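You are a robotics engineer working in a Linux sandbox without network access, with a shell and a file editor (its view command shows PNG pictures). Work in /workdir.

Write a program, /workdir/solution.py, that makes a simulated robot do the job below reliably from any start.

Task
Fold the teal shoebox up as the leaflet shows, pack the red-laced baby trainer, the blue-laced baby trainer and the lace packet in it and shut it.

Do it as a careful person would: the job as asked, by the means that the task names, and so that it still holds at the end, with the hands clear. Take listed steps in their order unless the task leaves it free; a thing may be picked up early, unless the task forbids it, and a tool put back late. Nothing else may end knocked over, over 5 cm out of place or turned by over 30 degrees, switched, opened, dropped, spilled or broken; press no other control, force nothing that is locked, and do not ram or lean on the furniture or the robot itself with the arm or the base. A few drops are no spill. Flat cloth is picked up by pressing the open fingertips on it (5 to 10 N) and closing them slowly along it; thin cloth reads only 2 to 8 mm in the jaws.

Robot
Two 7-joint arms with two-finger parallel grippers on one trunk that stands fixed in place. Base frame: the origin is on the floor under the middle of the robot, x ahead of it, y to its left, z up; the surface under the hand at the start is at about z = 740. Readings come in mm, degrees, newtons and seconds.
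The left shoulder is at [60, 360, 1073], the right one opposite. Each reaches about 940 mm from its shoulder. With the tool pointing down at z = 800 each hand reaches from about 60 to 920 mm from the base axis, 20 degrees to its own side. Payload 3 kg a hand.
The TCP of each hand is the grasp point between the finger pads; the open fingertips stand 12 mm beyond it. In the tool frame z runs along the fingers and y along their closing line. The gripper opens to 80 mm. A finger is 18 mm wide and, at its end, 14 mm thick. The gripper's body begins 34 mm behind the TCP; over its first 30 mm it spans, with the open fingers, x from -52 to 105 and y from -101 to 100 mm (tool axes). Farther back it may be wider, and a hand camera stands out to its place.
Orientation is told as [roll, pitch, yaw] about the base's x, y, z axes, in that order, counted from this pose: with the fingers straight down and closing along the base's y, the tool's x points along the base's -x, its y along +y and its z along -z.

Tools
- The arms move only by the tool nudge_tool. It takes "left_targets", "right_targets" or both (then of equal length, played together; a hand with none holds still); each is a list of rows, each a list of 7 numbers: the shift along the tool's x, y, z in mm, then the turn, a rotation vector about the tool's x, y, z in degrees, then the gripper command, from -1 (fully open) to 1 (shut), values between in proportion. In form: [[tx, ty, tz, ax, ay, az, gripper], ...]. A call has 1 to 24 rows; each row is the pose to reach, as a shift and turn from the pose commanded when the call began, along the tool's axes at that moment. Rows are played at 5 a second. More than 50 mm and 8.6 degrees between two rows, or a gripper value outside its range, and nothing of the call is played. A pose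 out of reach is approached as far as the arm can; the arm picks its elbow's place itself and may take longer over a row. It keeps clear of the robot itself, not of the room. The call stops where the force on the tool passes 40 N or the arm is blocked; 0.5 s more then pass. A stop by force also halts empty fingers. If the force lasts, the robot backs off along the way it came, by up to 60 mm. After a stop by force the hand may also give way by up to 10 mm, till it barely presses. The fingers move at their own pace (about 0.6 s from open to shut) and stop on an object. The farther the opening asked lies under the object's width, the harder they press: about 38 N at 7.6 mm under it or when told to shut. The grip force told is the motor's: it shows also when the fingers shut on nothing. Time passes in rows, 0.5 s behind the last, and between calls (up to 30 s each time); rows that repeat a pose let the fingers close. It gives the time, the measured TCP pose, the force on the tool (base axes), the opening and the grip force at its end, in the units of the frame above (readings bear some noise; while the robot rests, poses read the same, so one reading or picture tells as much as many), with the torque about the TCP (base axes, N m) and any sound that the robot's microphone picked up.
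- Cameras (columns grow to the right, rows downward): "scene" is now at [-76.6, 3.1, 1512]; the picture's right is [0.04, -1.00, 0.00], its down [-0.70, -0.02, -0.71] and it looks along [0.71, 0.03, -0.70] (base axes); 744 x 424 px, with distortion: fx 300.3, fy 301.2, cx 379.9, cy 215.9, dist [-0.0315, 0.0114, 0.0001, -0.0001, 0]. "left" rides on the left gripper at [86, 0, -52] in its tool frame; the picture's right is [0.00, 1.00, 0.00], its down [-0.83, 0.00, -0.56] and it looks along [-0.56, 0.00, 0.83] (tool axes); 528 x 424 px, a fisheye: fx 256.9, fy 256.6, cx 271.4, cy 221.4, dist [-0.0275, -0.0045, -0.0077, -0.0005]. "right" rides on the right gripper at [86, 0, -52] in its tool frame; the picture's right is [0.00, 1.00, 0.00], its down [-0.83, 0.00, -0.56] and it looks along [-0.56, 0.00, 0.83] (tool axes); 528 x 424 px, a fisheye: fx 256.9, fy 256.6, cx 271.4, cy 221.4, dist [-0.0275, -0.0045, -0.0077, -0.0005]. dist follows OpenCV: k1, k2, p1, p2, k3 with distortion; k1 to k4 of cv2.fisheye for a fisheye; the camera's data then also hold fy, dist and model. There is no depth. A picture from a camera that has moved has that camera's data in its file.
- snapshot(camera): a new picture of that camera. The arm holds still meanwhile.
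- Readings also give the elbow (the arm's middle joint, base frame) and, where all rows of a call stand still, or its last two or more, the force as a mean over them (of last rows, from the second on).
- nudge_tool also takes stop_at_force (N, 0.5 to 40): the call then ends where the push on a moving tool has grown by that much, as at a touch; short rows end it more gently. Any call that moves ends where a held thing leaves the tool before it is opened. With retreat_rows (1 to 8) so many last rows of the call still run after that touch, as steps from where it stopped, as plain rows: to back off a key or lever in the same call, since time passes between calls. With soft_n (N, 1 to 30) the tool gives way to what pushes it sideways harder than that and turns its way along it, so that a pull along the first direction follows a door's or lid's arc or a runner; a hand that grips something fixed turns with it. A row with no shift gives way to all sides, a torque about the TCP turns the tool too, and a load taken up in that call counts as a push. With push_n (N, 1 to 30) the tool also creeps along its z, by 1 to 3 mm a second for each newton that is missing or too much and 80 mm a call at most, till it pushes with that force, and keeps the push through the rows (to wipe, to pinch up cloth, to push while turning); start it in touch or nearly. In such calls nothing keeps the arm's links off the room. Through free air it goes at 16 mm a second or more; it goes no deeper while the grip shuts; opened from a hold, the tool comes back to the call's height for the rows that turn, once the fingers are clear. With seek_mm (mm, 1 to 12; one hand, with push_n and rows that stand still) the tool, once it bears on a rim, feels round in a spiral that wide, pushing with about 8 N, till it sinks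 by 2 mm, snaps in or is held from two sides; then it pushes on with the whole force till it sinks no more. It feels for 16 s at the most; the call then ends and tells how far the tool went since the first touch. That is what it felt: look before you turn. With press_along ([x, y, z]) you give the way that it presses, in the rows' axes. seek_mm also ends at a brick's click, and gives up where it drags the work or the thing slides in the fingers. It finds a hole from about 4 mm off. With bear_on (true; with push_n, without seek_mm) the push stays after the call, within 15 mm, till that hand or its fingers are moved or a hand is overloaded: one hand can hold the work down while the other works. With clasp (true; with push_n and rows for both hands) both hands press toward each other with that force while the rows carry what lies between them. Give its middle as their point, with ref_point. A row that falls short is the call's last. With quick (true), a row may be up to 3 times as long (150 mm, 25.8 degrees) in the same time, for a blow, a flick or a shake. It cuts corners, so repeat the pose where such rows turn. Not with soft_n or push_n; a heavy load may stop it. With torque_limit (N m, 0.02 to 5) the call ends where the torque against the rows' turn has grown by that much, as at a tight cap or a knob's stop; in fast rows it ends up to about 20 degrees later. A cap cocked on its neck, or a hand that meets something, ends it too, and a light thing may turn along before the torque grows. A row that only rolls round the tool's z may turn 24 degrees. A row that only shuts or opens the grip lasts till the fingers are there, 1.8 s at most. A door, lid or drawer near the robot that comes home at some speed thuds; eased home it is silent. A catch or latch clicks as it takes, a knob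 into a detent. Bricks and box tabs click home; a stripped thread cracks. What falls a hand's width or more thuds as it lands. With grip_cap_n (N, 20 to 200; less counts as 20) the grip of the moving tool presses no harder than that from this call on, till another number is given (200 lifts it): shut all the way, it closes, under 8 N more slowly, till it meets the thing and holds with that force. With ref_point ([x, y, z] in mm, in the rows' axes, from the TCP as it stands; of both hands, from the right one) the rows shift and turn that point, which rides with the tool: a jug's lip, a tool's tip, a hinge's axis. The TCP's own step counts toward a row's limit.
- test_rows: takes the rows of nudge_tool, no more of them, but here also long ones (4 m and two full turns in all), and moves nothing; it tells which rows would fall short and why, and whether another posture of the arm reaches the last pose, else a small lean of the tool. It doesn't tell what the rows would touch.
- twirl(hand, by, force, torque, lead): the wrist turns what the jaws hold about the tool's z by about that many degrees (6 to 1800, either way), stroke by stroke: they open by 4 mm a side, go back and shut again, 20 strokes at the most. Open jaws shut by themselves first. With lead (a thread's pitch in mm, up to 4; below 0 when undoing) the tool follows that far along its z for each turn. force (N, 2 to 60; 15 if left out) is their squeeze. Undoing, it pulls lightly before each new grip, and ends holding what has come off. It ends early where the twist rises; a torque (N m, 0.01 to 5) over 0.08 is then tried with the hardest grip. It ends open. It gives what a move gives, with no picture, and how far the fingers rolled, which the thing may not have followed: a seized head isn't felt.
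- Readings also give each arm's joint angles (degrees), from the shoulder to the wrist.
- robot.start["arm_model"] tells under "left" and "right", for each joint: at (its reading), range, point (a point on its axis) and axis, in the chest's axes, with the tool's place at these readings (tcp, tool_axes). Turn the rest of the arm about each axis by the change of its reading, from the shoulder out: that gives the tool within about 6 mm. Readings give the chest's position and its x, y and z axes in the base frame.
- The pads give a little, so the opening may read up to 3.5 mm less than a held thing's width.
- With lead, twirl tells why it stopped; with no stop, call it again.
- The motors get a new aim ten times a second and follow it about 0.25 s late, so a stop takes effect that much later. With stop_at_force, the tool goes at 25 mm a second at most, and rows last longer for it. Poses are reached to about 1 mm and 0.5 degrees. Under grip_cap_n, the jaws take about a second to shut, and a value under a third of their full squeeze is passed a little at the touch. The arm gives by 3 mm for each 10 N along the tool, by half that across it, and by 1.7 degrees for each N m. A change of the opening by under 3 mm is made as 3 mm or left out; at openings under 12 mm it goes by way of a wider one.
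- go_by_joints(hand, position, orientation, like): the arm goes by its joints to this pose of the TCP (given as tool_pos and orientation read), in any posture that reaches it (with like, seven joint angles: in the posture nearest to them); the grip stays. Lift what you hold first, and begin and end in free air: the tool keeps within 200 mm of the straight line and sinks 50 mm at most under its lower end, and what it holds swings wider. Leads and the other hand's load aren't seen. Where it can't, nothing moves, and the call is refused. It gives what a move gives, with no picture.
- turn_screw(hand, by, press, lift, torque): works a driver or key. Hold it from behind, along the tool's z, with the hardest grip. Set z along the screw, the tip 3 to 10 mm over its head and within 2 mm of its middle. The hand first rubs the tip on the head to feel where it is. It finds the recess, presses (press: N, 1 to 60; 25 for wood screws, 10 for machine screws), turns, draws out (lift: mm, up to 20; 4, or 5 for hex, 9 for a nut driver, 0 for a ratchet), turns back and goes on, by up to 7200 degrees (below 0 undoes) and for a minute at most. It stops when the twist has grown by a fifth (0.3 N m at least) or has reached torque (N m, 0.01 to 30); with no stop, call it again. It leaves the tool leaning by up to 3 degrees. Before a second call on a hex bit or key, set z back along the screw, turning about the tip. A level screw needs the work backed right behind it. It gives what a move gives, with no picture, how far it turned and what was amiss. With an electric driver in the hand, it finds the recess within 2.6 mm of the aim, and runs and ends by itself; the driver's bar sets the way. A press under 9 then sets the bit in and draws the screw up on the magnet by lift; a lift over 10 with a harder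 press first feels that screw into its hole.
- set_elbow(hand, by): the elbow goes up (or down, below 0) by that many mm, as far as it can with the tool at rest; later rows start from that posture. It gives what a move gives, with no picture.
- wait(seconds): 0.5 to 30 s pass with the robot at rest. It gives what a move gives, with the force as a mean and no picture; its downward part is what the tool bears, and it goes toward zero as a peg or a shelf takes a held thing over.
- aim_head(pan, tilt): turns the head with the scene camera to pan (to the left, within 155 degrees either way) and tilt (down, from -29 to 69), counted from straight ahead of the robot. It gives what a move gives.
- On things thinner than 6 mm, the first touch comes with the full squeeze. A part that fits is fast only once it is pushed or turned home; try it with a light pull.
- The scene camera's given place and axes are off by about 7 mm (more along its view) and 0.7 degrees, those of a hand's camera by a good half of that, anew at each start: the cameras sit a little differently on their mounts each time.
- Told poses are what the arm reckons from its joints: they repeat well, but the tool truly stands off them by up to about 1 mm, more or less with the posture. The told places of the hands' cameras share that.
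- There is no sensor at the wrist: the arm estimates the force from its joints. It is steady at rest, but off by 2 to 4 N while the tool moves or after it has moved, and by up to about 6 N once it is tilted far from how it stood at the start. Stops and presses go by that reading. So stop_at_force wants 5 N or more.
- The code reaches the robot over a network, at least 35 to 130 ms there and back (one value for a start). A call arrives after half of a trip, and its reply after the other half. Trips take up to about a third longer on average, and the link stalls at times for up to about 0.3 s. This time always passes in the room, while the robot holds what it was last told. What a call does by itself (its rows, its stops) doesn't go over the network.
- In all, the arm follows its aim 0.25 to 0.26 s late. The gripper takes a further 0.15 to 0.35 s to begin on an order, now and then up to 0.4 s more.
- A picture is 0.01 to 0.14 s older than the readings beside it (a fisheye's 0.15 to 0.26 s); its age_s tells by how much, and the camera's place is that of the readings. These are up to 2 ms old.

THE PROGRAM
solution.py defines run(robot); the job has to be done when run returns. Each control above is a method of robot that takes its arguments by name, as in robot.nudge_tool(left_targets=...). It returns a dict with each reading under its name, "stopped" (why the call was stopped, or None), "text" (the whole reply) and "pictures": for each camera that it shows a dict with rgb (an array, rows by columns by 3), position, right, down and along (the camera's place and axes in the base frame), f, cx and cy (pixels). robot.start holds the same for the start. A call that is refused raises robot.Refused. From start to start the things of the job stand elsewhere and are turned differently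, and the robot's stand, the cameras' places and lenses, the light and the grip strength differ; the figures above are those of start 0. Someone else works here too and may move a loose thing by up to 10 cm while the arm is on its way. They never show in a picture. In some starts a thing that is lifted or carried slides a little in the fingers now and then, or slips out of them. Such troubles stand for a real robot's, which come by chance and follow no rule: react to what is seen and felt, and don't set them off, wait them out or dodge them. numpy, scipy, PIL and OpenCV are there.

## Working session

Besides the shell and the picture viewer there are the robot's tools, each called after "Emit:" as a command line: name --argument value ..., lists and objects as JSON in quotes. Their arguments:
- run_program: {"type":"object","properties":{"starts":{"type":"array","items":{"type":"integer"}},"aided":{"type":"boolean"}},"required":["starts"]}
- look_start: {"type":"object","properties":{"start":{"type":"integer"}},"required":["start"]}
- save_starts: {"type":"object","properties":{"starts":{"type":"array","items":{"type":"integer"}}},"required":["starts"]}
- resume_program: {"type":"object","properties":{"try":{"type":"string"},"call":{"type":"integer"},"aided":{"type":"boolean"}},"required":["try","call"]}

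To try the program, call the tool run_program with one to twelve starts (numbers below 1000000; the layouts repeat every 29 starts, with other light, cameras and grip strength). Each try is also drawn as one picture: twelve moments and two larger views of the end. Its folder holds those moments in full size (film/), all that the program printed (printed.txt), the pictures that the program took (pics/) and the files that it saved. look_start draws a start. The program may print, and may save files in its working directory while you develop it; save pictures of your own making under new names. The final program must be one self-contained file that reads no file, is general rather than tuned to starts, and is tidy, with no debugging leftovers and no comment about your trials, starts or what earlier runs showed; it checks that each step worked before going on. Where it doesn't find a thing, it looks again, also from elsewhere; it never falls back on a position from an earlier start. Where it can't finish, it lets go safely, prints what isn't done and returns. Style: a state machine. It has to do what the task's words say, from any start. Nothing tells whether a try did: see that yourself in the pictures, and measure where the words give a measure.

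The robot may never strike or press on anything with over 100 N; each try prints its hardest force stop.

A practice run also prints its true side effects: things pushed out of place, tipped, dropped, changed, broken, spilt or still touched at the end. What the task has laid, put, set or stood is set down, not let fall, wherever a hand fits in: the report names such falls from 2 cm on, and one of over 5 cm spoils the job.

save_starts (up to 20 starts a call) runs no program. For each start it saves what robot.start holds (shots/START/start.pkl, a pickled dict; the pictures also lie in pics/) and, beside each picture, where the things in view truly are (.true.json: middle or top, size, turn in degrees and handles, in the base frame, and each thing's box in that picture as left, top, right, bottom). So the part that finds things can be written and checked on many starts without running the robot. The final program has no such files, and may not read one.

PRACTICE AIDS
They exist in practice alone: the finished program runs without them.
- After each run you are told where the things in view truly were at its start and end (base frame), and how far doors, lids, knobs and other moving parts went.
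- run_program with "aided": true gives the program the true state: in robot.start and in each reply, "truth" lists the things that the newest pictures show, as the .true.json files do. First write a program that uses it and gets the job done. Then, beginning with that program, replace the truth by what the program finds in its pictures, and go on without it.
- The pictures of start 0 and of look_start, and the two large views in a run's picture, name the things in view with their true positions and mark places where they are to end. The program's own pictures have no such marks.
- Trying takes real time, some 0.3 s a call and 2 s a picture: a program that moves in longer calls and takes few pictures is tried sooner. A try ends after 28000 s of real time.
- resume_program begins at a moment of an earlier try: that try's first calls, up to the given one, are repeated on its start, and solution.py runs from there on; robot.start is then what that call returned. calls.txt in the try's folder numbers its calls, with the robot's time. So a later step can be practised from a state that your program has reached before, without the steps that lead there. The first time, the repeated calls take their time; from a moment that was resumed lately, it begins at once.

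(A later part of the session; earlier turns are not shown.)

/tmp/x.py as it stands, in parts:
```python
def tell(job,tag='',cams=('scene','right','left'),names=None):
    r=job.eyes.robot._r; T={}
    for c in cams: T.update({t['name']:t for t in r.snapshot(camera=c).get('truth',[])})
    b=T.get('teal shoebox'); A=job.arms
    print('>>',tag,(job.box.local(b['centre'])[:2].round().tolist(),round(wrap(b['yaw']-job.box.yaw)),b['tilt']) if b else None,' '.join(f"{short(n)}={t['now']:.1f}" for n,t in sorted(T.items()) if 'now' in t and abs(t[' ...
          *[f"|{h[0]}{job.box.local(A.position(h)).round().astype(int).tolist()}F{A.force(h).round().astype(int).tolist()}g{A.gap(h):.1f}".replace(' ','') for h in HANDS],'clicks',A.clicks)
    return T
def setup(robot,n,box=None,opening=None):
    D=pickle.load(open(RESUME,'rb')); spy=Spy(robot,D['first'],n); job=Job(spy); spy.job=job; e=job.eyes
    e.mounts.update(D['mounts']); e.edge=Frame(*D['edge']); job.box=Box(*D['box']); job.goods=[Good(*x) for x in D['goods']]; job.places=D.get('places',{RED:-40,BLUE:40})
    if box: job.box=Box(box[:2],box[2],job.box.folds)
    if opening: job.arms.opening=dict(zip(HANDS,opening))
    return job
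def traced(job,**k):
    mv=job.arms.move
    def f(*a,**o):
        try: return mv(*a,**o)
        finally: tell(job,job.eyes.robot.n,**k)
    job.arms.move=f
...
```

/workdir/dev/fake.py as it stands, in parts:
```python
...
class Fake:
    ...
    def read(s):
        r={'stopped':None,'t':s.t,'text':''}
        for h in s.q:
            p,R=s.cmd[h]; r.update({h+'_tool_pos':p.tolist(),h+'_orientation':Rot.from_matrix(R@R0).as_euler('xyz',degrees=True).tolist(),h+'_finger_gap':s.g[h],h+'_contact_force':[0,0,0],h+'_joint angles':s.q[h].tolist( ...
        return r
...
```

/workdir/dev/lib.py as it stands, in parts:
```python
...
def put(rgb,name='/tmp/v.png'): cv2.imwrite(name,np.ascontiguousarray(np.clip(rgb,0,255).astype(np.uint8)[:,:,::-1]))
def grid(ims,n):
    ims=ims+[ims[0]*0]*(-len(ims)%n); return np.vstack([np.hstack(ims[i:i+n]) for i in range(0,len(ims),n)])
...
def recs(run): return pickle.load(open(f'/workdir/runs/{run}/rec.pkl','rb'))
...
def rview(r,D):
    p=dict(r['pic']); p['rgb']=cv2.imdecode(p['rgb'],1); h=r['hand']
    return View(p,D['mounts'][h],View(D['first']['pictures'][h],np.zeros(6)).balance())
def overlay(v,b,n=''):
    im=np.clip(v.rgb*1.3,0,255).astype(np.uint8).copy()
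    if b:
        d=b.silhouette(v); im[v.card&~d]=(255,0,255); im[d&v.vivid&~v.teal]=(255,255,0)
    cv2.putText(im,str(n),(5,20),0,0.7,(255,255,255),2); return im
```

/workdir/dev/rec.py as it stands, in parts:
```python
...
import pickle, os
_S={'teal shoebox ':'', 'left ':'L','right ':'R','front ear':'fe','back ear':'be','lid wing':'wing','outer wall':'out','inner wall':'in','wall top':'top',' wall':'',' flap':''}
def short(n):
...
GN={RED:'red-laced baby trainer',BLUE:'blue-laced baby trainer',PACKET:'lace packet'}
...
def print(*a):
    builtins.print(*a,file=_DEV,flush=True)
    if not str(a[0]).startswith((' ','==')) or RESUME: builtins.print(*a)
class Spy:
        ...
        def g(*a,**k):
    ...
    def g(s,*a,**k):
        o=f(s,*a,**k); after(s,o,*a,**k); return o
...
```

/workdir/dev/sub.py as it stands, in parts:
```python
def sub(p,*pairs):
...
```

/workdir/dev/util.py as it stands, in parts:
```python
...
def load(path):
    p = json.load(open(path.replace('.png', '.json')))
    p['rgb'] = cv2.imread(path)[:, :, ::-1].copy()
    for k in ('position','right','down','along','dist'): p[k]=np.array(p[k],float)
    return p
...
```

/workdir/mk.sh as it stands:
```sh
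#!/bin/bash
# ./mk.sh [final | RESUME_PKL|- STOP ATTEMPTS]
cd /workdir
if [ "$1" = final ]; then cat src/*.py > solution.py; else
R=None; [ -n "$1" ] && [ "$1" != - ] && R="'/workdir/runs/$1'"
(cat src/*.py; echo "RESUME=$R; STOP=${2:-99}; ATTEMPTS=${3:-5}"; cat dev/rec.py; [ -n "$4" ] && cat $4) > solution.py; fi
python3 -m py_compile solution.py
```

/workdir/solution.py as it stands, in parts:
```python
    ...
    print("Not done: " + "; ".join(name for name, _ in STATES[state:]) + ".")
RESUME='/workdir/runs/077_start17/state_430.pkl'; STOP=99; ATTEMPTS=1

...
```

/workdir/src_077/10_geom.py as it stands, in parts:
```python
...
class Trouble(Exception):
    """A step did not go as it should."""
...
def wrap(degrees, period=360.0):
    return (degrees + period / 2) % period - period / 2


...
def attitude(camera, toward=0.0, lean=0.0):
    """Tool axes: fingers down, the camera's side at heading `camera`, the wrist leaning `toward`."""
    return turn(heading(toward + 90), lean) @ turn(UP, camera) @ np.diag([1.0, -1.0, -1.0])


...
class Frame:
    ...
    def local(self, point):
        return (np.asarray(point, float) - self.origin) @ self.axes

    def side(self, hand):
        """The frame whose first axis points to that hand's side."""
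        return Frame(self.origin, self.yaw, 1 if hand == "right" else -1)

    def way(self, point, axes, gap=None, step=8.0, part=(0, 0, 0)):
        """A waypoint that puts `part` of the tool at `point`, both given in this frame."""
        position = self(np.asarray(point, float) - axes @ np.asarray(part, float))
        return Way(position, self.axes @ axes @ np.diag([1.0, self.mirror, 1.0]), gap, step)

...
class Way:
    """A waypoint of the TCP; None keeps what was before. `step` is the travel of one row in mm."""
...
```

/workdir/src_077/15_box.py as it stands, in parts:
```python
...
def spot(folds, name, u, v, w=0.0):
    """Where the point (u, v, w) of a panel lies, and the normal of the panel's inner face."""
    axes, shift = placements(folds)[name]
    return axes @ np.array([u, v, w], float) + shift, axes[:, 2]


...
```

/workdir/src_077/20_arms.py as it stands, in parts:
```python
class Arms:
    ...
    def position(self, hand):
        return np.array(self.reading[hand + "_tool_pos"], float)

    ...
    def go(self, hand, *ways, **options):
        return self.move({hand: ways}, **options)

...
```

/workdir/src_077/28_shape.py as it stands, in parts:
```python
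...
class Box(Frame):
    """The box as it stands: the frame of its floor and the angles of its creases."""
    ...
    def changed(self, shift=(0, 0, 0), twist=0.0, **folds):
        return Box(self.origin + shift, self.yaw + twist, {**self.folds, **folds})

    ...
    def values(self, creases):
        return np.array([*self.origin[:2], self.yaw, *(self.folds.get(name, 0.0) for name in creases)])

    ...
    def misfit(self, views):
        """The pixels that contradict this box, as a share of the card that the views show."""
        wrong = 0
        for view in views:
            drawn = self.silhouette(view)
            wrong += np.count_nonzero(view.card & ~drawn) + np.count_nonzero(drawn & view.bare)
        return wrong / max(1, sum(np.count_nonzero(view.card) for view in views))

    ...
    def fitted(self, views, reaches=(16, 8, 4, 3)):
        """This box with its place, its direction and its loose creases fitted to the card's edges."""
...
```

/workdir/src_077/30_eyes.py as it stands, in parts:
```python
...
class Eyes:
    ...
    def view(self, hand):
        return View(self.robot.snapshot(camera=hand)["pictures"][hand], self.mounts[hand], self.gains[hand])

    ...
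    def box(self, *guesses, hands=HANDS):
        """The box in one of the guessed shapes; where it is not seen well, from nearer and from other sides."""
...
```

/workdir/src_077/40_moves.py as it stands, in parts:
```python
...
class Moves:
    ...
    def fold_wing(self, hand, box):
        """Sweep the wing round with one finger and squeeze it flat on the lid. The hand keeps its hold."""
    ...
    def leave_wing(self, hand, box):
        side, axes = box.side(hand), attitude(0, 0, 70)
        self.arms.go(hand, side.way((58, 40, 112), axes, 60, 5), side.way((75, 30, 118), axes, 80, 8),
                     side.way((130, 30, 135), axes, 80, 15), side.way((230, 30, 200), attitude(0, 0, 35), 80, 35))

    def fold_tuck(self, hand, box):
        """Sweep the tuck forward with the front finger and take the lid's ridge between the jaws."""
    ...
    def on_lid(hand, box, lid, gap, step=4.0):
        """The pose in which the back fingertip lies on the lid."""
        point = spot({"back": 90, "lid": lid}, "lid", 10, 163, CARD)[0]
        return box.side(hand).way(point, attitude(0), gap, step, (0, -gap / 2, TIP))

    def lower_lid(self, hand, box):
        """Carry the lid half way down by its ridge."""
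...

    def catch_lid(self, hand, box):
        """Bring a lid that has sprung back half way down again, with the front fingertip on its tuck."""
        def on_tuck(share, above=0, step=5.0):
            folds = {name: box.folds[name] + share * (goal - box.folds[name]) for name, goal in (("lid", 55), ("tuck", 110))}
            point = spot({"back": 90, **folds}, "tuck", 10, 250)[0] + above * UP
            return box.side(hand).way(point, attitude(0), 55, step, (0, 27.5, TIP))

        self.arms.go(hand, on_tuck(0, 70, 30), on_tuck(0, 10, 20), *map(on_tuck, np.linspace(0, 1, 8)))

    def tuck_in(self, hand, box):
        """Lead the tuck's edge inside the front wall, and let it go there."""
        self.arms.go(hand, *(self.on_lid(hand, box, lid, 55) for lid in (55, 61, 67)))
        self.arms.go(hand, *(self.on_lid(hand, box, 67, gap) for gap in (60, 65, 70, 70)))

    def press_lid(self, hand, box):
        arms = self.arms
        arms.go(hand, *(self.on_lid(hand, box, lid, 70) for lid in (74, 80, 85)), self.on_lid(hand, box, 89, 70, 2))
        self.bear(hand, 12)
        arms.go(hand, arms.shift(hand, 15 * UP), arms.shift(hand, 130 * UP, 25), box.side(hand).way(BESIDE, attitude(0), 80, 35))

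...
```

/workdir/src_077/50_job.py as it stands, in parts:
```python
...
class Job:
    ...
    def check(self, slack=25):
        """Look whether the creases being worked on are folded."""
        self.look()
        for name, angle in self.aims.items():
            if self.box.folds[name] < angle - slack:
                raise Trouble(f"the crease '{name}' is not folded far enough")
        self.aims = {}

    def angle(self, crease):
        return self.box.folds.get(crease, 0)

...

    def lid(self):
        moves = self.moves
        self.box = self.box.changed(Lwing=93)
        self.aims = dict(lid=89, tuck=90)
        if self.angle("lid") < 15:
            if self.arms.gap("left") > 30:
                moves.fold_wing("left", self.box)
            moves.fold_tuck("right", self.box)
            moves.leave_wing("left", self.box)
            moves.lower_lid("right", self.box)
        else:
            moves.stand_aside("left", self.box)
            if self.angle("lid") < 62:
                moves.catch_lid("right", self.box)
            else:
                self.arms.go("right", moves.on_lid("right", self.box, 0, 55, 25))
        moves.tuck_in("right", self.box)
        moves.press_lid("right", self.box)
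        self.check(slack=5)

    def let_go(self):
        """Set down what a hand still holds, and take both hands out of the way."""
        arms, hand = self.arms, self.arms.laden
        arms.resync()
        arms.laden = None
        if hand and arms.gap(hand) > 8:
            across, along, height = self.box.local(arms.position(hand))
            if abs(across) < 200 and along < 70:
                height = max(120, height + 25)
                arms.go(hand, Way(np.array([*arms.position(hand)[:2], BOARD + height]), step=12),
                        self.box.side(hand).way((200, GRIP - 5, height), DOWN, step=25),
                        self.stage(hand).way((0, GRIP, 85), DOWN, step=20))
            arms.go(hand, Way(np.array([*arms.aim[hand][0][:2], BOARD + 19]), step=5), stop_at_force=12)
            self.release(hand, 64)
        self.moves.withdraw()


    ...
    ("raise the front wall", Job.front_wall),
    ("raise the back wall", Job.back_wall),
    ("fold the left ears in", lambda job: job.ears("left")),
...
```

```bash
cd /workdir; cat > /tmp/a.py <<'E'
exec(open('/workdir/dev/lib.py').read())
R=recs('078_start17'); D=pickle.load(open('/workdir/runs/077_start17/state_430.pkl','rb')); B=Box(*D['box']).changed(Lwing=103,Rwing=93)
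ims=[]
for r,lid in zip(R,(50,53,55,58,61,64,67)):
    v=rview(r,D); t=time.time(); g=B.changed(lid=lid,tuck=110); b=g.fitted([v]); T=r['T']; tb=T.get('teal shoebox')
    F={k:T['teal shoebox '+n]['now'] for k,n in(('lid','lid'),('tuck','tuck flap'),('back','back wall')) if 'teal shoebox '+n in T}
    print(r['n'],B.local(b.origin)[:2].round(1),round(b.yaw-B.yaw,1),tb and (B.local(tb['centre'])[:2].round(1).tolist(),round(tb['yaw']-B.yaw,1)),{k:round(x) for k,x in b.folds.items() if x!=90},F,'m%.3f'%b.misfit([v]),'edge',spot(b.folds,'tuck',0,275)[0].round(1),'%.1fs'%(time.time()-t))
    if lid in(50,58,67): ims.append(overlay(v,b,lid))
put(grid(ims,3))
E
python3 /tmp/a.py
```

```text
436 [0.  2.1] 0.9 ([1.2, 2.6], 1.3) {'back': 91, 'lid': 49, 'tuck': 115, 'Lwing': 102, 'Rwing': 93} {'lid': 47.8, 'tuck': 110.6, 'back': 91.3} m0.044 edge [  0.  -43.1  77.9] 0.1s
438 [0.2 2.4] 0.8 ([1.2, 2.6], 1.3) {'back': 91, 'lid': 54, 'tuck': 115, 'Lwing': 96, 'Rwing': 93} {'lid': 53.6, 'tuck': 111.3, 'back': 91.1} m0.039 edge [  0.  -44.7  68.2] 0.1s
440 [0.2 2.4] 0.7 ([1.2, 2.6], 1.3) {'back': 91, 'lid': 57, 'tuck': 114, 'Lwing': 103, 'Rwing': 93} {'lid': 55.6, 'tuck': 110.7, 'back': 91.1} m0.038 edge [  0.  -45.4  65. ] 0.1s
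442 [0.4 2.4] 0.8 ([1.2, 2.6], 1.3) {'back': 91, 'lid': 60, 'tuck': 115, 'Lwing': 99, 'Rwing': 93} {'lid': 58.6, 'tuck': 109.4, 'back': 91.2} m0.034 edge [  0.  -45.6  59.3] 0.1s
444 [0.5 2.7] 0.8 ([1.2, 2.6], 1.3) {'back': 92, 'lid': 62, 'tuck': 116, 'Lwing': 99, 'Rwing': 93} {'lid': 61.8, 'tuck': 108.3, 'back': 91.2} m0.032 edge [  0.  -45.   53.4] 0.1s
446 [0.7 2.4] 0.7 ([1.2, 2.6], 1.3) {'back': 91, 'lid': 65, 'tuck': 117, 'Lwing': 102, 'Rwing': 93} {'lid': 64.2, 'tuck': 107.1, 'back': 91.3} m0.031 edge [  0.  -43.5  49. ] 0.1s
448 [0.6 2.7] 0.8 ([1.2, 2.6], 1.3) {'back': 92, 'lid': 67, 'tuck': 117, 'Lwing': 98, 'Rwing': 93} {'lid': 66.6, 'tuck': 106.5, 'back': 91.3} m0.028 edge [  0.  -43.3  44.9] 0.1s
```

View /tmp/v.png

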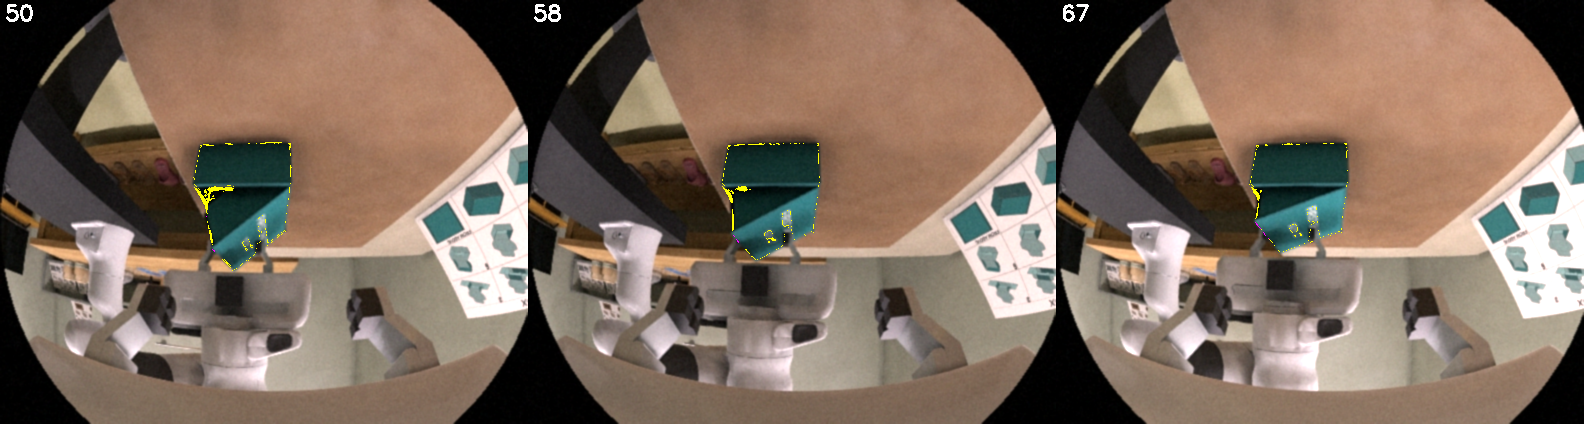

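```bash
cd /workdir && cat > /tmp/s.py <<'E'
exec(open('/workdir/dev/sub.py').read())
sub('src/40_moves.py',
('''        self.arms.go(hand, side.way((58, 40, 112), axes, 60, 5), side.way((75, 30, 118), axes, 80, 8),
''','''        self.arms.go(hand, Way(gap=80), side.way((58, 40, 112), axes, step=8), side.way((75, 30, 118), axes, step=8),
'''),
('''side.way((130, 30, 135), axes, 80, 15), side.way((230, 30, 200), attitude(0, 0, 35), 80, 35))''','''side.way((130, 30, 135), axes, step=15), side.way((230, 30, 200), attitude(0, 0, 35), step=35))'''),
(('    def catch_lid(','    def press_lid('),'''    def tuck_in(self, hand, box, gap):
        """Lead the tuck's edge past the front wall's rim. False if the lid does not give way."""
        arms, last = self.arms, self.on_lid(hand, box, 66, gap, 3)
        arms.go(hand, self.on_lid(hand, box, 55, gap), last)
        return arms.position(hand)[2] < last.position[2] + 3.5

'''),
('''        arms.go(hand, *(self.on_lid(hand, box, lid, 70) for lid in (74, 80, 85))''','''        arms.go(hand, *(self.on_lid(hand, box, 66, gap) for gap in (58, 64, 70, 70)))
        arms.go(hand, *(self.on_lid(hand, box, lid, 70) for lid in (74, 80, 85))'''))
sub('src/50_job.py',
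(('    def lid(self):','    def let_go('),'''    def glance(self, **folds):
        """Find the box with the left camera from where it is, and tell how far it has slid back."""
        before = self.box
        self.box = before.changed(**folds).fitted([self.eyes.view("left")])
        return before.local(self.box.origin)[1]

    def lid(self):
        """Lower the lid by its ridge; a tuck that misses the box's inside is raised again and bent further."""
        moves = self.moves
        if self.angle("lid") > 84:
            return
        if self.angle("lid") > 15:
            raise Trouble("the lid has sprung back with its tuck outside")
        if self.arms.gap("left") > 30:
            moves.fold_wing("left", self.box)
        self.box, self.aims = self.box.changed(Lwing=100), dict(lid=89, tuck=90)
        moves.fold_tuck("right", self.box)
        moves.leave_wing("left", self.box)
        self.glance(lid=1, tuck=100)
        moves.lower_lid("right", self.box)
        for gap in (52, 48, 44):
            self.glance(lid=50, tuck=112)
            if moves.tuck_in("right", self.box, gap) and self.glance(lid=66, tuck=112) < 5:
                break
            self.arms.go("right", moves.on_lid("right", self.box, 50, gap))
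        else:
            raise Trouble("the tuck does not go in")
        moves.press_lid("right", self.box)
        self.check(slack=5)

'''))
E
python3 /tmp/s.py; cat > /tmp/e.py <<'E'
def run(robot):
    job=setup(robot,430); m=job.moves; A=job.arms; A.opening['left']=0
    g=job.glance; B0=job.box
    def gl(**k):
        o=g(**k); print('   glance',B0.local(job.box.origin)[:2].round(1),round(job.box.yaw-B0.yaw,1),round(o,1),{k:round(x) for k,x in job.box.folds.items() if x!=90}); return o
    job.glance=gl
    traced(job,cams=('scene',),names=('lid','tuck','Lwing'))
    job.lid()
E
cat dev/trace.py /tmp/e.py > /tmp/x.py; ./mk.sh 077_start17/state_430.pkl 99 1 /tmp/x.py
```

```text
(no output)
```

Emit:
resume_program --try "077_start17" --call 430 --aided true

```text
start 17: the program crashed; ended at 791 s after 28 calls; force stops 0; side effects: baby box flap is still touched; picture: runs/079_start17/film.png
truly, at the start (base frame, mm): teal shoebox middle [608.0, -87.0, 747.0], turned -3.0 degrees; red-laced baby trainer middle [655.0, 275.0, 766.0], turned -90.0 degrees; teal shoebox inside top [608.0, -83.0, 748.0], turned -3.0 degrees; blue-laced baby trainer middle [664.0, -295.0, 766.0], turned 135.0 degrees; lace packet middle [469.0, -377.0, 755.0], turned -54.0 degrees; teal shoebox left lid wing middle [519.0, 88.0, 747.0], turned to 0.0 degrees (shut 90.0, open 0.0); teal shoebox tuck flap middle [623.0, 161.0, 747.0], turned to 0.0 degrees (shut 90.0, open 0.0); teal shoebox lid middle [618.0, 81.0, 747.0], turned to 0.0 degrees (shut 90.0, open 0.0); teal shoebox left front ear middle [495.0, -163.0, 747.0], turned to -0.0 degrees (shut 90.0, open 0.0); teal shoebox left back ear middle [505.0, 2.0, 747.0], turned to 0.0 degrees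 (shut 90.0, open 0.0); teal shoebox front wall middle [603.0, -171.0, 747.0], turned to 0.0 degrees (shut 90.0, open 0.0); teal shoebox back wall middle [613.0, -2.0, 747.0], turned to -0.0 degrees (shut 90.0, open 0.0); packing kit board middle [610.0, -25.0, 743.0], turned -90.0 degrees; teal shoebox right lid wing middle [717.0, 77.0, 747.0], turned to 0.0 degrees (shut 90.0, open 0.0); teal shoebox left outer wall middle [494.0, -80.0, 747.0], turned to 0.0 degrees (shut 90.0, open 0.0); teal shoebox left wall top middle [463.0, -78.0, 747.0], turned to -0.0 degrees (shut 90.0, open 0.0)
truly, at the end (base frame, mm): teal shoebox middle [579.0, -39.0, 747.0], turned -83.0 degrees; blue-laced baby trainer middle [585.0, -91.0, 768.0], turned -80.0 degrees; teal shoebox tuck flap middle [514.0, -47.0, 827.0], turned to 64.9 degrees (shut 90.0, open 0.0); teal shoebox lid middle [582.0, -38.0, 824.0], turned to 67.1 degrees (shut 90.0, open 0.0); teal shoebox front wall middle [523.0, -46.0, 775.0], turned to 89.8 degrees (shut 90.0, open 0.0); teal shoebox right lid wing middle [582.0, -115.0, 805.0], turned to 93.0 degrees (shut 90.0, open 0.0); teal shoebox right wall top middle [589.0, -122.0, 804.0], turned to 88.4 degrees (shut 90.0, open 0.0); teal shoebox left lid wing middle [564.0, 33.0, 805.0], turned to 101.0 degrees (shut 90.0, open 0.0); teal shoebox left wall top middle [569.0, 44.0, 804.0], turned to 88.2 degrees (shut 90.0, open 0.0); teal shoebox right outer wall middle [589.0, -124.0, 776.0], turned to 89.5 degrees (shut 90.0, open 0.0); teal shoebox back wall middle [634.0, -32.0, 776.0], turned to 91.3 degrees (shut 90.0, open 0.0); teal shoebox left outer wall middle [569.0, 47.0, 776.0], turned to 89.5 degrees (shut 90.0, open 0.0); packing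 kit board middle [611.0, -25.0, 743.0], turned -90.0 degrees; scraper kit board middle [650.0, -25.0, 518.0], turned -90.0 degrees; packing leaflet middle [974.0, 6.0, 873.0], turned -90.0 degrees
truly, parts that move: teal shoebox left lid wing turns from 90 (shut) to 0 (open) degrees: 0 at the start, 0 to 172 on the way, 101 at the end; teal shoebox tuck flap turns from 90 (shut) to 0 (open) degrees: 0 at the start, 0 to 111.5 on the way, 64.9 at the end; teal shoebox lid turns from 90 (shut) to 0 (open) degrees: 0 at the start, 0 to 74 on the way, 67.1 at the end; teal shoebox left front ear turns from 90 (shut) to 0 (open) degrees: -0 at the start, -0 to -0 on the way, -0 at the end; teal shoebox left back ear turns from 90 (shut) to 0 (open) degrees: 0 at the start, 0 to 89.5 on the way, 89.5 at the end; teal shoebox front wall turns from 90 (shut) to 0 (open) degrees: 0 at the start, 0 to 89.9 on the way, 89.8 at the end; teal shoebox back wall turns from 90 (shut) to 0 (open) degrees: -0 at the start, -0 to 91.3 on the way, 91.3 at the end; teal shoebox right lid wing turns from 90 (shut) to 0 (open) degrees: 0 at the start, 0 to 93.1 on the way, 93 at the end
>> 432 ([0.0, -0.0], 1, 0) Lwing=172.0 tuck=3.7 |l[-59,54,112]F[2,4,0]g5.0 |r[40,135,270]F[-1,0,-1]g79.9 clicks 0
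>> 433 ([1.0, 1.0], 1, 0) Lwing=172.0 tuck=98.5 |l[-60,54,112]F[2,6,0]g5.0 |r[10,46,175]F[2,0,2]g49.7 clicks 0
>> 434 ([0.0, 1.0], 1, 0) Lwing=103.5 tuck=98.5 |l[-230,30,200]F[1,-1,0]g79.7 |r[10,46,175]F[0,0,2]g49.8 clicks 0
   glance [0.4 2.3] 2.4 2.3 {'back': 89, 'lid': 2, 'tuck': 98, 'Lwing': 106, 'Rwing': 94}
>> 436 ([1.0, 2.0], 0, 0) Lwing=103.3 lid=48.3 tuck=110.5 |l[-229,37,200]F[0,0,0]g79.7 |r[10,-13,110]F[-2,-1,4]g51.9 clicks 0
   glance [0.4 4.8] 2.8 2.4 {'back': 91, 'lid': 49, 'tuck': 116, 'Lwing': 102, 'Rwing': 94}
>> 438 ([0.0, 5.0], 1, 0) Lwing=103.3 lid=66.8 tuck=111.5 |l[-229,36,200]F[0,0,-1]g79.7 |r[10,-16,92]F[-1,-1,5]g52.4 clicks 0
   glance [ 0.4 10.1] 3.1 5.4 {'back': 92, 'lid': 67, 'tuck': 119, 'Lwing': 98, 'Rwing': 94}
>> 440 ([1.0, 19.0], 0, 0) Lwing=103.3 lid=60.9 tuck=87.3 |l[-229,33,200]F[0,0,0]g79.7 |r[11,-9,103]F[-2,0,2]g51.7 clicks 0
   glance [-0.9 28.7] 3.4 18.7 {'back': 91, 'lid': 62, 'tuck': 116, 'Lwing': 104, 'Rwing': 94}
>> 442 ([1.0, 19.0], 1, 0) Lwing=102.2 lid=72.1 tuck=77.5 |l[-229,15,200]F[1,1,1]g79.7 |r[10,-15,90]F[0,-1,2]g48.2 clicks 0
   glance [-2.4 47. ] 3.7 18.3 {'back': 91, 'lid': 73, 'tuck': 117, 'Lwing': 104, 'Rwing': 94}
>> 444 ([-1.0, 26.0], 0, 0) Lwing=102.2 lid=64.6 tuck=73.3 |l[-228,-2,200]F[0,1,1]g79.7 |r[10,-8,102]F[-1,0,1]g47.7 clicks 0
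   glance [-1.7 47.7] 4.4 0.6 {'back': 79, 'lid': 74, 'tuck': 90, 'Lwing': 104, 'Rwing': 94}
>> 446 ([-0.0, 26.0], 0, 0) Lwing=101.0 lid=73.9 tuck=64.9 |l[-229,0,200]F[1,1,1]g79.7 |r[11,-13,90]F[1,0,2]g43.8 clicks 0
   glance [-0.3 53.4] 3.8 5.6 {'back': 72, 'lid': 94, 'tuck': 112, 'Lwing': 104, 'Rwing': 94}
>> 448 ([-1.0, 31.0], 1, 0) Lwing=101.0 lid=67.1 tuck=64.9 |l[-231,-8,200]F[1,1,1]g79.7 |r[10,-5,102]F[-2,-1,0]g43.8 clicks 0
Traceback (most recent call last):
  File "solution.py", line 1648, in run
    job.lid()
    ~~~~~~~^^
  File "solution.py", line 1457, in lid
    raise Trouble("the tuck does not go in")
<run_path>.Trouble: the tuck does not go in
```

```bash
cd /workdir
cat > /tmp/e.py <<'E'
def run(robot):
    job=setup(robot,436); m=job.moves; A=job.arms
    T=tell(job,'stall',names=('lid','tuck','Lwing','Rwing','front','back'))
    b=T['teal shoebox']; B=Box(b['centre'],b['yaw'])
    for k in GN.values():
        if k in T: print('  ',k,B.local(T[k]['centre']).round(1).tolist(),round(wrap(T[k]['yaw']-b['yaw'])),T[k]['tilt'])
E
cat dev/trace.py /tmp/e.py > /tmp/x.py; ./mk.sh 077_start17/state_430.pkl 99 1 /tmp/x.py; sed -n '434,438p' runs/077_start17/calls.txt
```

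```text
434 770.8 s nudge_tool
435 774.6 s nudge_tool
436 776.7 s nudge_tool
437 778.1 s nudge_tool
438 780.4 s nudge_tool
```

Emit:
resume_program --try "077_start17" --call 436 --aided true

```text
start 17: the program ran to its end; ended at 777 s after 3 calls; force stops 0; side effects: baby box lid is still touched; baby box flap is still touched; picture: runs/080_start17/film.png
truly, at the start (base frame, mm): teal shoebox middle [608.0, -87.0, 747.0], turned -3.0 degrees; red-laced baby trainer middle [655.0, 275.0, 766.0], turned -90.0 degrees; teal shoebox inside top [608.0, -83.0, 748.0], turned -3.0 degrees; blue-laced baby trainer middle [664.0, -295.0, 766.0], turned 135.0 degrees; lace packet middle [469.0, -377.0, 755.0], turned -54.0 degrees; teal shoebox left lid wing middle [519.0, 88.0, 747.0], turned to 0.0 degrees (shut 90.0, open 0.0); teal shoebox tuck flap middle [623.0, 161.0, 747.0], turned to 0.0 degrees (shut 90.0, open 0.0); teal shoebox lid middle [618.0, 81.0, 747.0], turned to 0.0 degrees (shut 90.0, open 0.0); teal shoebox left front ear middle [495.0, -163.0, 747.0], turned to -0.0 degrees (shut 90.0, open 0.0); teal shoebox left back ear middle [505.0, 2.0, 747.0], turned to 0.0 degrees (shut 90.0, open 0.0); teal shoebox front wall middle [603.0, -171.0, 747.0], turned to 0.0 degrees (shut 90.0, open 0.0); teal shoebox back wall middle [613.0, -2.0, 747.0], turned to -0.0 degrees (shut 90.0, open 0.0); packing kit board middle [610.0, -25.0, 743.0], turned -90.0 degrees; teal shoebox right lid wing middle [717.0, 77.0, 747.0], turned to 0.0 degrees (shut 90.0, open 0.0); teal shoebox left outer wall middle [494.0, -80.0, 747.0], turned to 0.0 degrees (shut 90.0, open 0.0); teal shoebox left wall top middle [463.0, -78.0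, 747.0], turned to -0.0 degrees (shut 90.0, open 0.0)
truly, at the end (base frame, mm): teal shoebox middle [502.0, -46.0, 747.0], turned -87.0 degrees; blue-laced baby trainer middle [505.0, -97.0, 768.0], turned -83.0 degrees; teal shoebox tuck flap middle [453.0, -49.0, 829.0], turned to 101.4 degrees (shut 90.0, open 0.0); teal shoebox lid middle [508.0, -45.0, 829.0], turned to 61.6 degrees (shut 90.0, open 0.0); teal shoebox front wall middle [445.0, -49.0, 775.0], turned to 88.1 degrees (shut 90.0, open 0.0); teal shoebox right lid wing middle [501.0, -122.0, 811.0], turned to 93.0 degrees (shut 90.0, open 0.0); teal shoebox right wall top middle [507.0, -129.0, 804.0], turned to 88.4 degrees (shut 90.0, open 0.0); teal shoebox left lid wing middle [493.0, 27.0, 811.0], turned to 103.3 degrees (shut 90.0, open 0.0); teal shoebox right front ear middle [475.0, -131.0, 775.0], turned to 89.5 degrees (shut 90.0, open 0.0); teal shoebox back wall middle [558.0, -42.0, 776.0], turned to 91.4 degrees (shut 90.0, open 0.0); teal shoebox left wall top middle [497.0, 38.0, 804.0], turned to 88.2 degrees (shut 90.0, open 0.0); teal shoebox right outer wall middle [507.0, -132.0, 776.0], turned to 89.5 degrees (shut 90.0, open 0.0); teal shoebox left inner wall middle [498.0, 35.0, 776.0], turned to 91.1 degrees (shut 90.0, open 0.0); teal shoebox left outer wall middle [497.0, 40.0, 776.0], turned to 89.5 degrees (shut 90.0, open 0.0); packing kit board middle [611.0, -25.0, 743.0], turned -90.0 degrees; scraper kit board middle [650.0, -25.0, 518.0], turned -90.0 degrees
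truly, parts that move: teal shoebox left lid wing turns from 90 (shut) to 0 (open) degrees: 0 at the start, 0 to 172 on the way, 103.3 at the end; teal shoebox tuck flap turns from 90 (shut) to 0 (open) degrees: 0 at the start, 0 to 106.8 on the way, 101.4 at the end; teal shoebox lid turns from 90 (shut) to 0 (open) degrees: 0 at the start, 0 to 61.6 on the way, 61.6 at the end; teal shoebox left front ear turns from 90 (shut) to 0 (open) degrees: -0 at the start, -0 to -0 on the way, -0 at the end; teal shoebox left back ear turns from 90 (shut) to 0 (open) degrees: 0 at the start, 0 to 89.5 on the way, 89.5 at the end; teal shoebox front wall turns from 90 (shut) to 0 (open) degrees: 0 at the start, 0 to 89.9 on the way, 88.1 at the end; teal shoebox back wall turns from 90 (shut) to 0 (open) degrees: -0 at the start, -0 to 91.4 on the way, 91.4 at the end; teal shoebox right lid wing turns from 90 (shut) to 0 (open) degrees: 0 at the start, 0 to 93.1 on the way, 93 at the end
>> stall ([1.0, 7.0], 1, 0) back=91.4 front=88.1 Lwing=103.3 lid=61.6 Rwing=93.0 tuck=101.4 |l[-229,30,201]F[0,1,0]g79.7 |r[11,-15,96]F[2,-1,16]g56.3 clicks 0
   red-laced baby trainer [-46.9, 2.5, 22.0] -7 0
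   blue-laced baby trainer [51.1, 0.3, 22.0] 4 0
   lace packet [2.3, 4.9, 11.0] 0 0
```

```bash
cd /workdir && ls && wc -l src/*.py && cat mk.sh && diff -r src src_077
```

```text
__pycache__
dev
mk.sh
pics
runs
shots
solution.py
src
src_048
src_067
src_077
start0
   82 src/10_geom.py
   56 src/15_box.py
   33 src/18_chain.py
  139 src/20_arms.py
   89 src/25_view.py
  139 src/28_shape.py
   88 src/29_goods.py
  157 src/30_eyes.py
  336 src/40_moves.py
  373 src/50_job.py
   26 src/60_run.py
 1518 total
#!/bin/bash
# ./mk.sh [final | RESUME_PKL|- STOP ATTEMPTS]
cd /workdir
if [ "$1" = final ]; then cat src/*.py > solution.py; else
R=None; [ -n "$1" ] && [ "$1" != - ] && R="'/workdir/runs/$1'"
(cat src/*.py; echo "RESUME=$R; STOP=${2:-99}; ATTEMPTS=${3:-5}"; cat dev/rec.py; [ -n "$4" ] && cat $4) > solution.py; fi
python3 -m py_compile solution.py
diff -r src/40_moves.py src_077/40_moves.py
279,280c279,280
<         self.arms.go(hand, Way(gap=80), side.way((58, 40, 112), axes, step=8), side.way((75, 30, 118), axes, step=8),
<                      side.way((130, 30, 135), axes, step=15), side.way((230, 30, 200), attitude(0, 0, 35), step=35))
---
>         self.arms.go(hand, side.way((58, 40, 112), axes, 60, 5), side.way((75, 30, 118), axes, 80, 8),
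>                      side.way((130, 30, 135), axes, 80, 15), side.way((230, 30, 200), attitude(0, 0, 35), 80, 35))
312,316c312,324
<     def tuck_in(self, hand, box, gap):
<         """Lead the tuck's edge past the front wall's rim. False if the lid does not give way."""
<         arms, last = self.arms, self.on_lid(hand, box, 66, gap, 3)
<         arms.go(hand, self.on_lid(hand, box, 55, gap), last)
<         return arms.position(hand)[2] < last.position[2] + 3.5
---
>     def catch_lid(self, hand, box):
>         """Bring a lid that has sprung back half way down again, with the front fingertip on its tuck."""
>         def on_tuck(share, above=0, step=5.0):
>             folds = {name: box.folds[name] + share * (goal - box.folds[name]) for name, goal in (("lid", 55), ("tuck", 110))}
>             point = spot({"back": 90, **folds}, "tuck", 10, 250)[0] + above * UP
>             return box.side(hand).way(point, attitude(0), 55, step, (0, 27.5, TIP))
> 
>         self.arms.go(hand, on_tuck(0, 70, 30), on_tuck(0, 10, 20), *map(on_tuck, np.linspace(0, 1, 8)))
> 
>     def tuck_in(self, hand, box):
>         """Lead the tuck's edge inside the front wall, and let it go there."""
>         self.arms.go(hand, *(self.on_lid(hand, box, lid, 55) for lid in (55, 61, 67)))
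>         self.arms.go(hand, *(self.on_lid(hand, box, 67, gap) for gap in (60, 65, 70, 70)))
320d327
<         arms.go(hand, *(self.on_lid(hand, box, 66, gap) for gap in (58, 64, 70, 70)))
diff -r src/50_job.py src_077/50_job.py
312,317d311
<     def glance(self, **folds):
<         """Find the box with the left camera from where it is, and tell how far it has slid back."""
<         before = self.box
<         self.box = before.changed(**folds).fitted([self.eyes.view("left")])
<         return before.local(self.box.origin)[1]
< 
319d312
<         """Lower the lid by its ridge; a tuck that misses the box's inside is raised again and bent further."""
321,336c314,321
<         if self.angle("lid") > 84:
<             return
<         if self.angle("lid") > 15:
<             raise Trouble("the lid has sprung back with its tuck outside")
<         if self.arms.gap("left") > 30:
<             moves.fold_wing("left", self.box)
<         self.box, self.aims = self.box.changed(Lwing=100), dict(lid=89, tuck=90)
<         moves.fold_tuck("right", self.box)
<         moves.leave_wing("left", self.box)
<         self.glance(lid=1, tuck=100)
<         moves.lower_lid("right", self.box)
<         for gap in (52, 48, 44):
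<             self.glance(lid=50, tuck=112)
<             if moves.tuck_in("right", self.box, gap) and self.glance(lid=66, tuck=112) < 5:
<                 break
<             self.arms.go("right", moves.on_lid("right", self.box, 50, gap))
---
>         self.box = self.box.changed(Lwing=93)
>         self.aims = dict(lid=89, tuck=90)
>         if self.angle("lid") < 15:
>             if self.arms.gap("left") > 30:
>                 moves.fold_wing("left", self.box)
>             moves.fold_tuck("right", self.box)
>             moves.leave_wing("left", self.box)
>             moves.lower_lid("right", self.box)
338c323,328
<             raise Trouble("the tuck does not go in")
---
>             moves.stand_aside("left", self.box)
>             if self.angle("lid") < 62:
>                 moves.catch_lid("right", self.box)
>             else:
>                 self.arms.go("right", moves.on_lid("right", self.box, 0, 55, 25))
>         moves.tuck_in("right", self.box)
```

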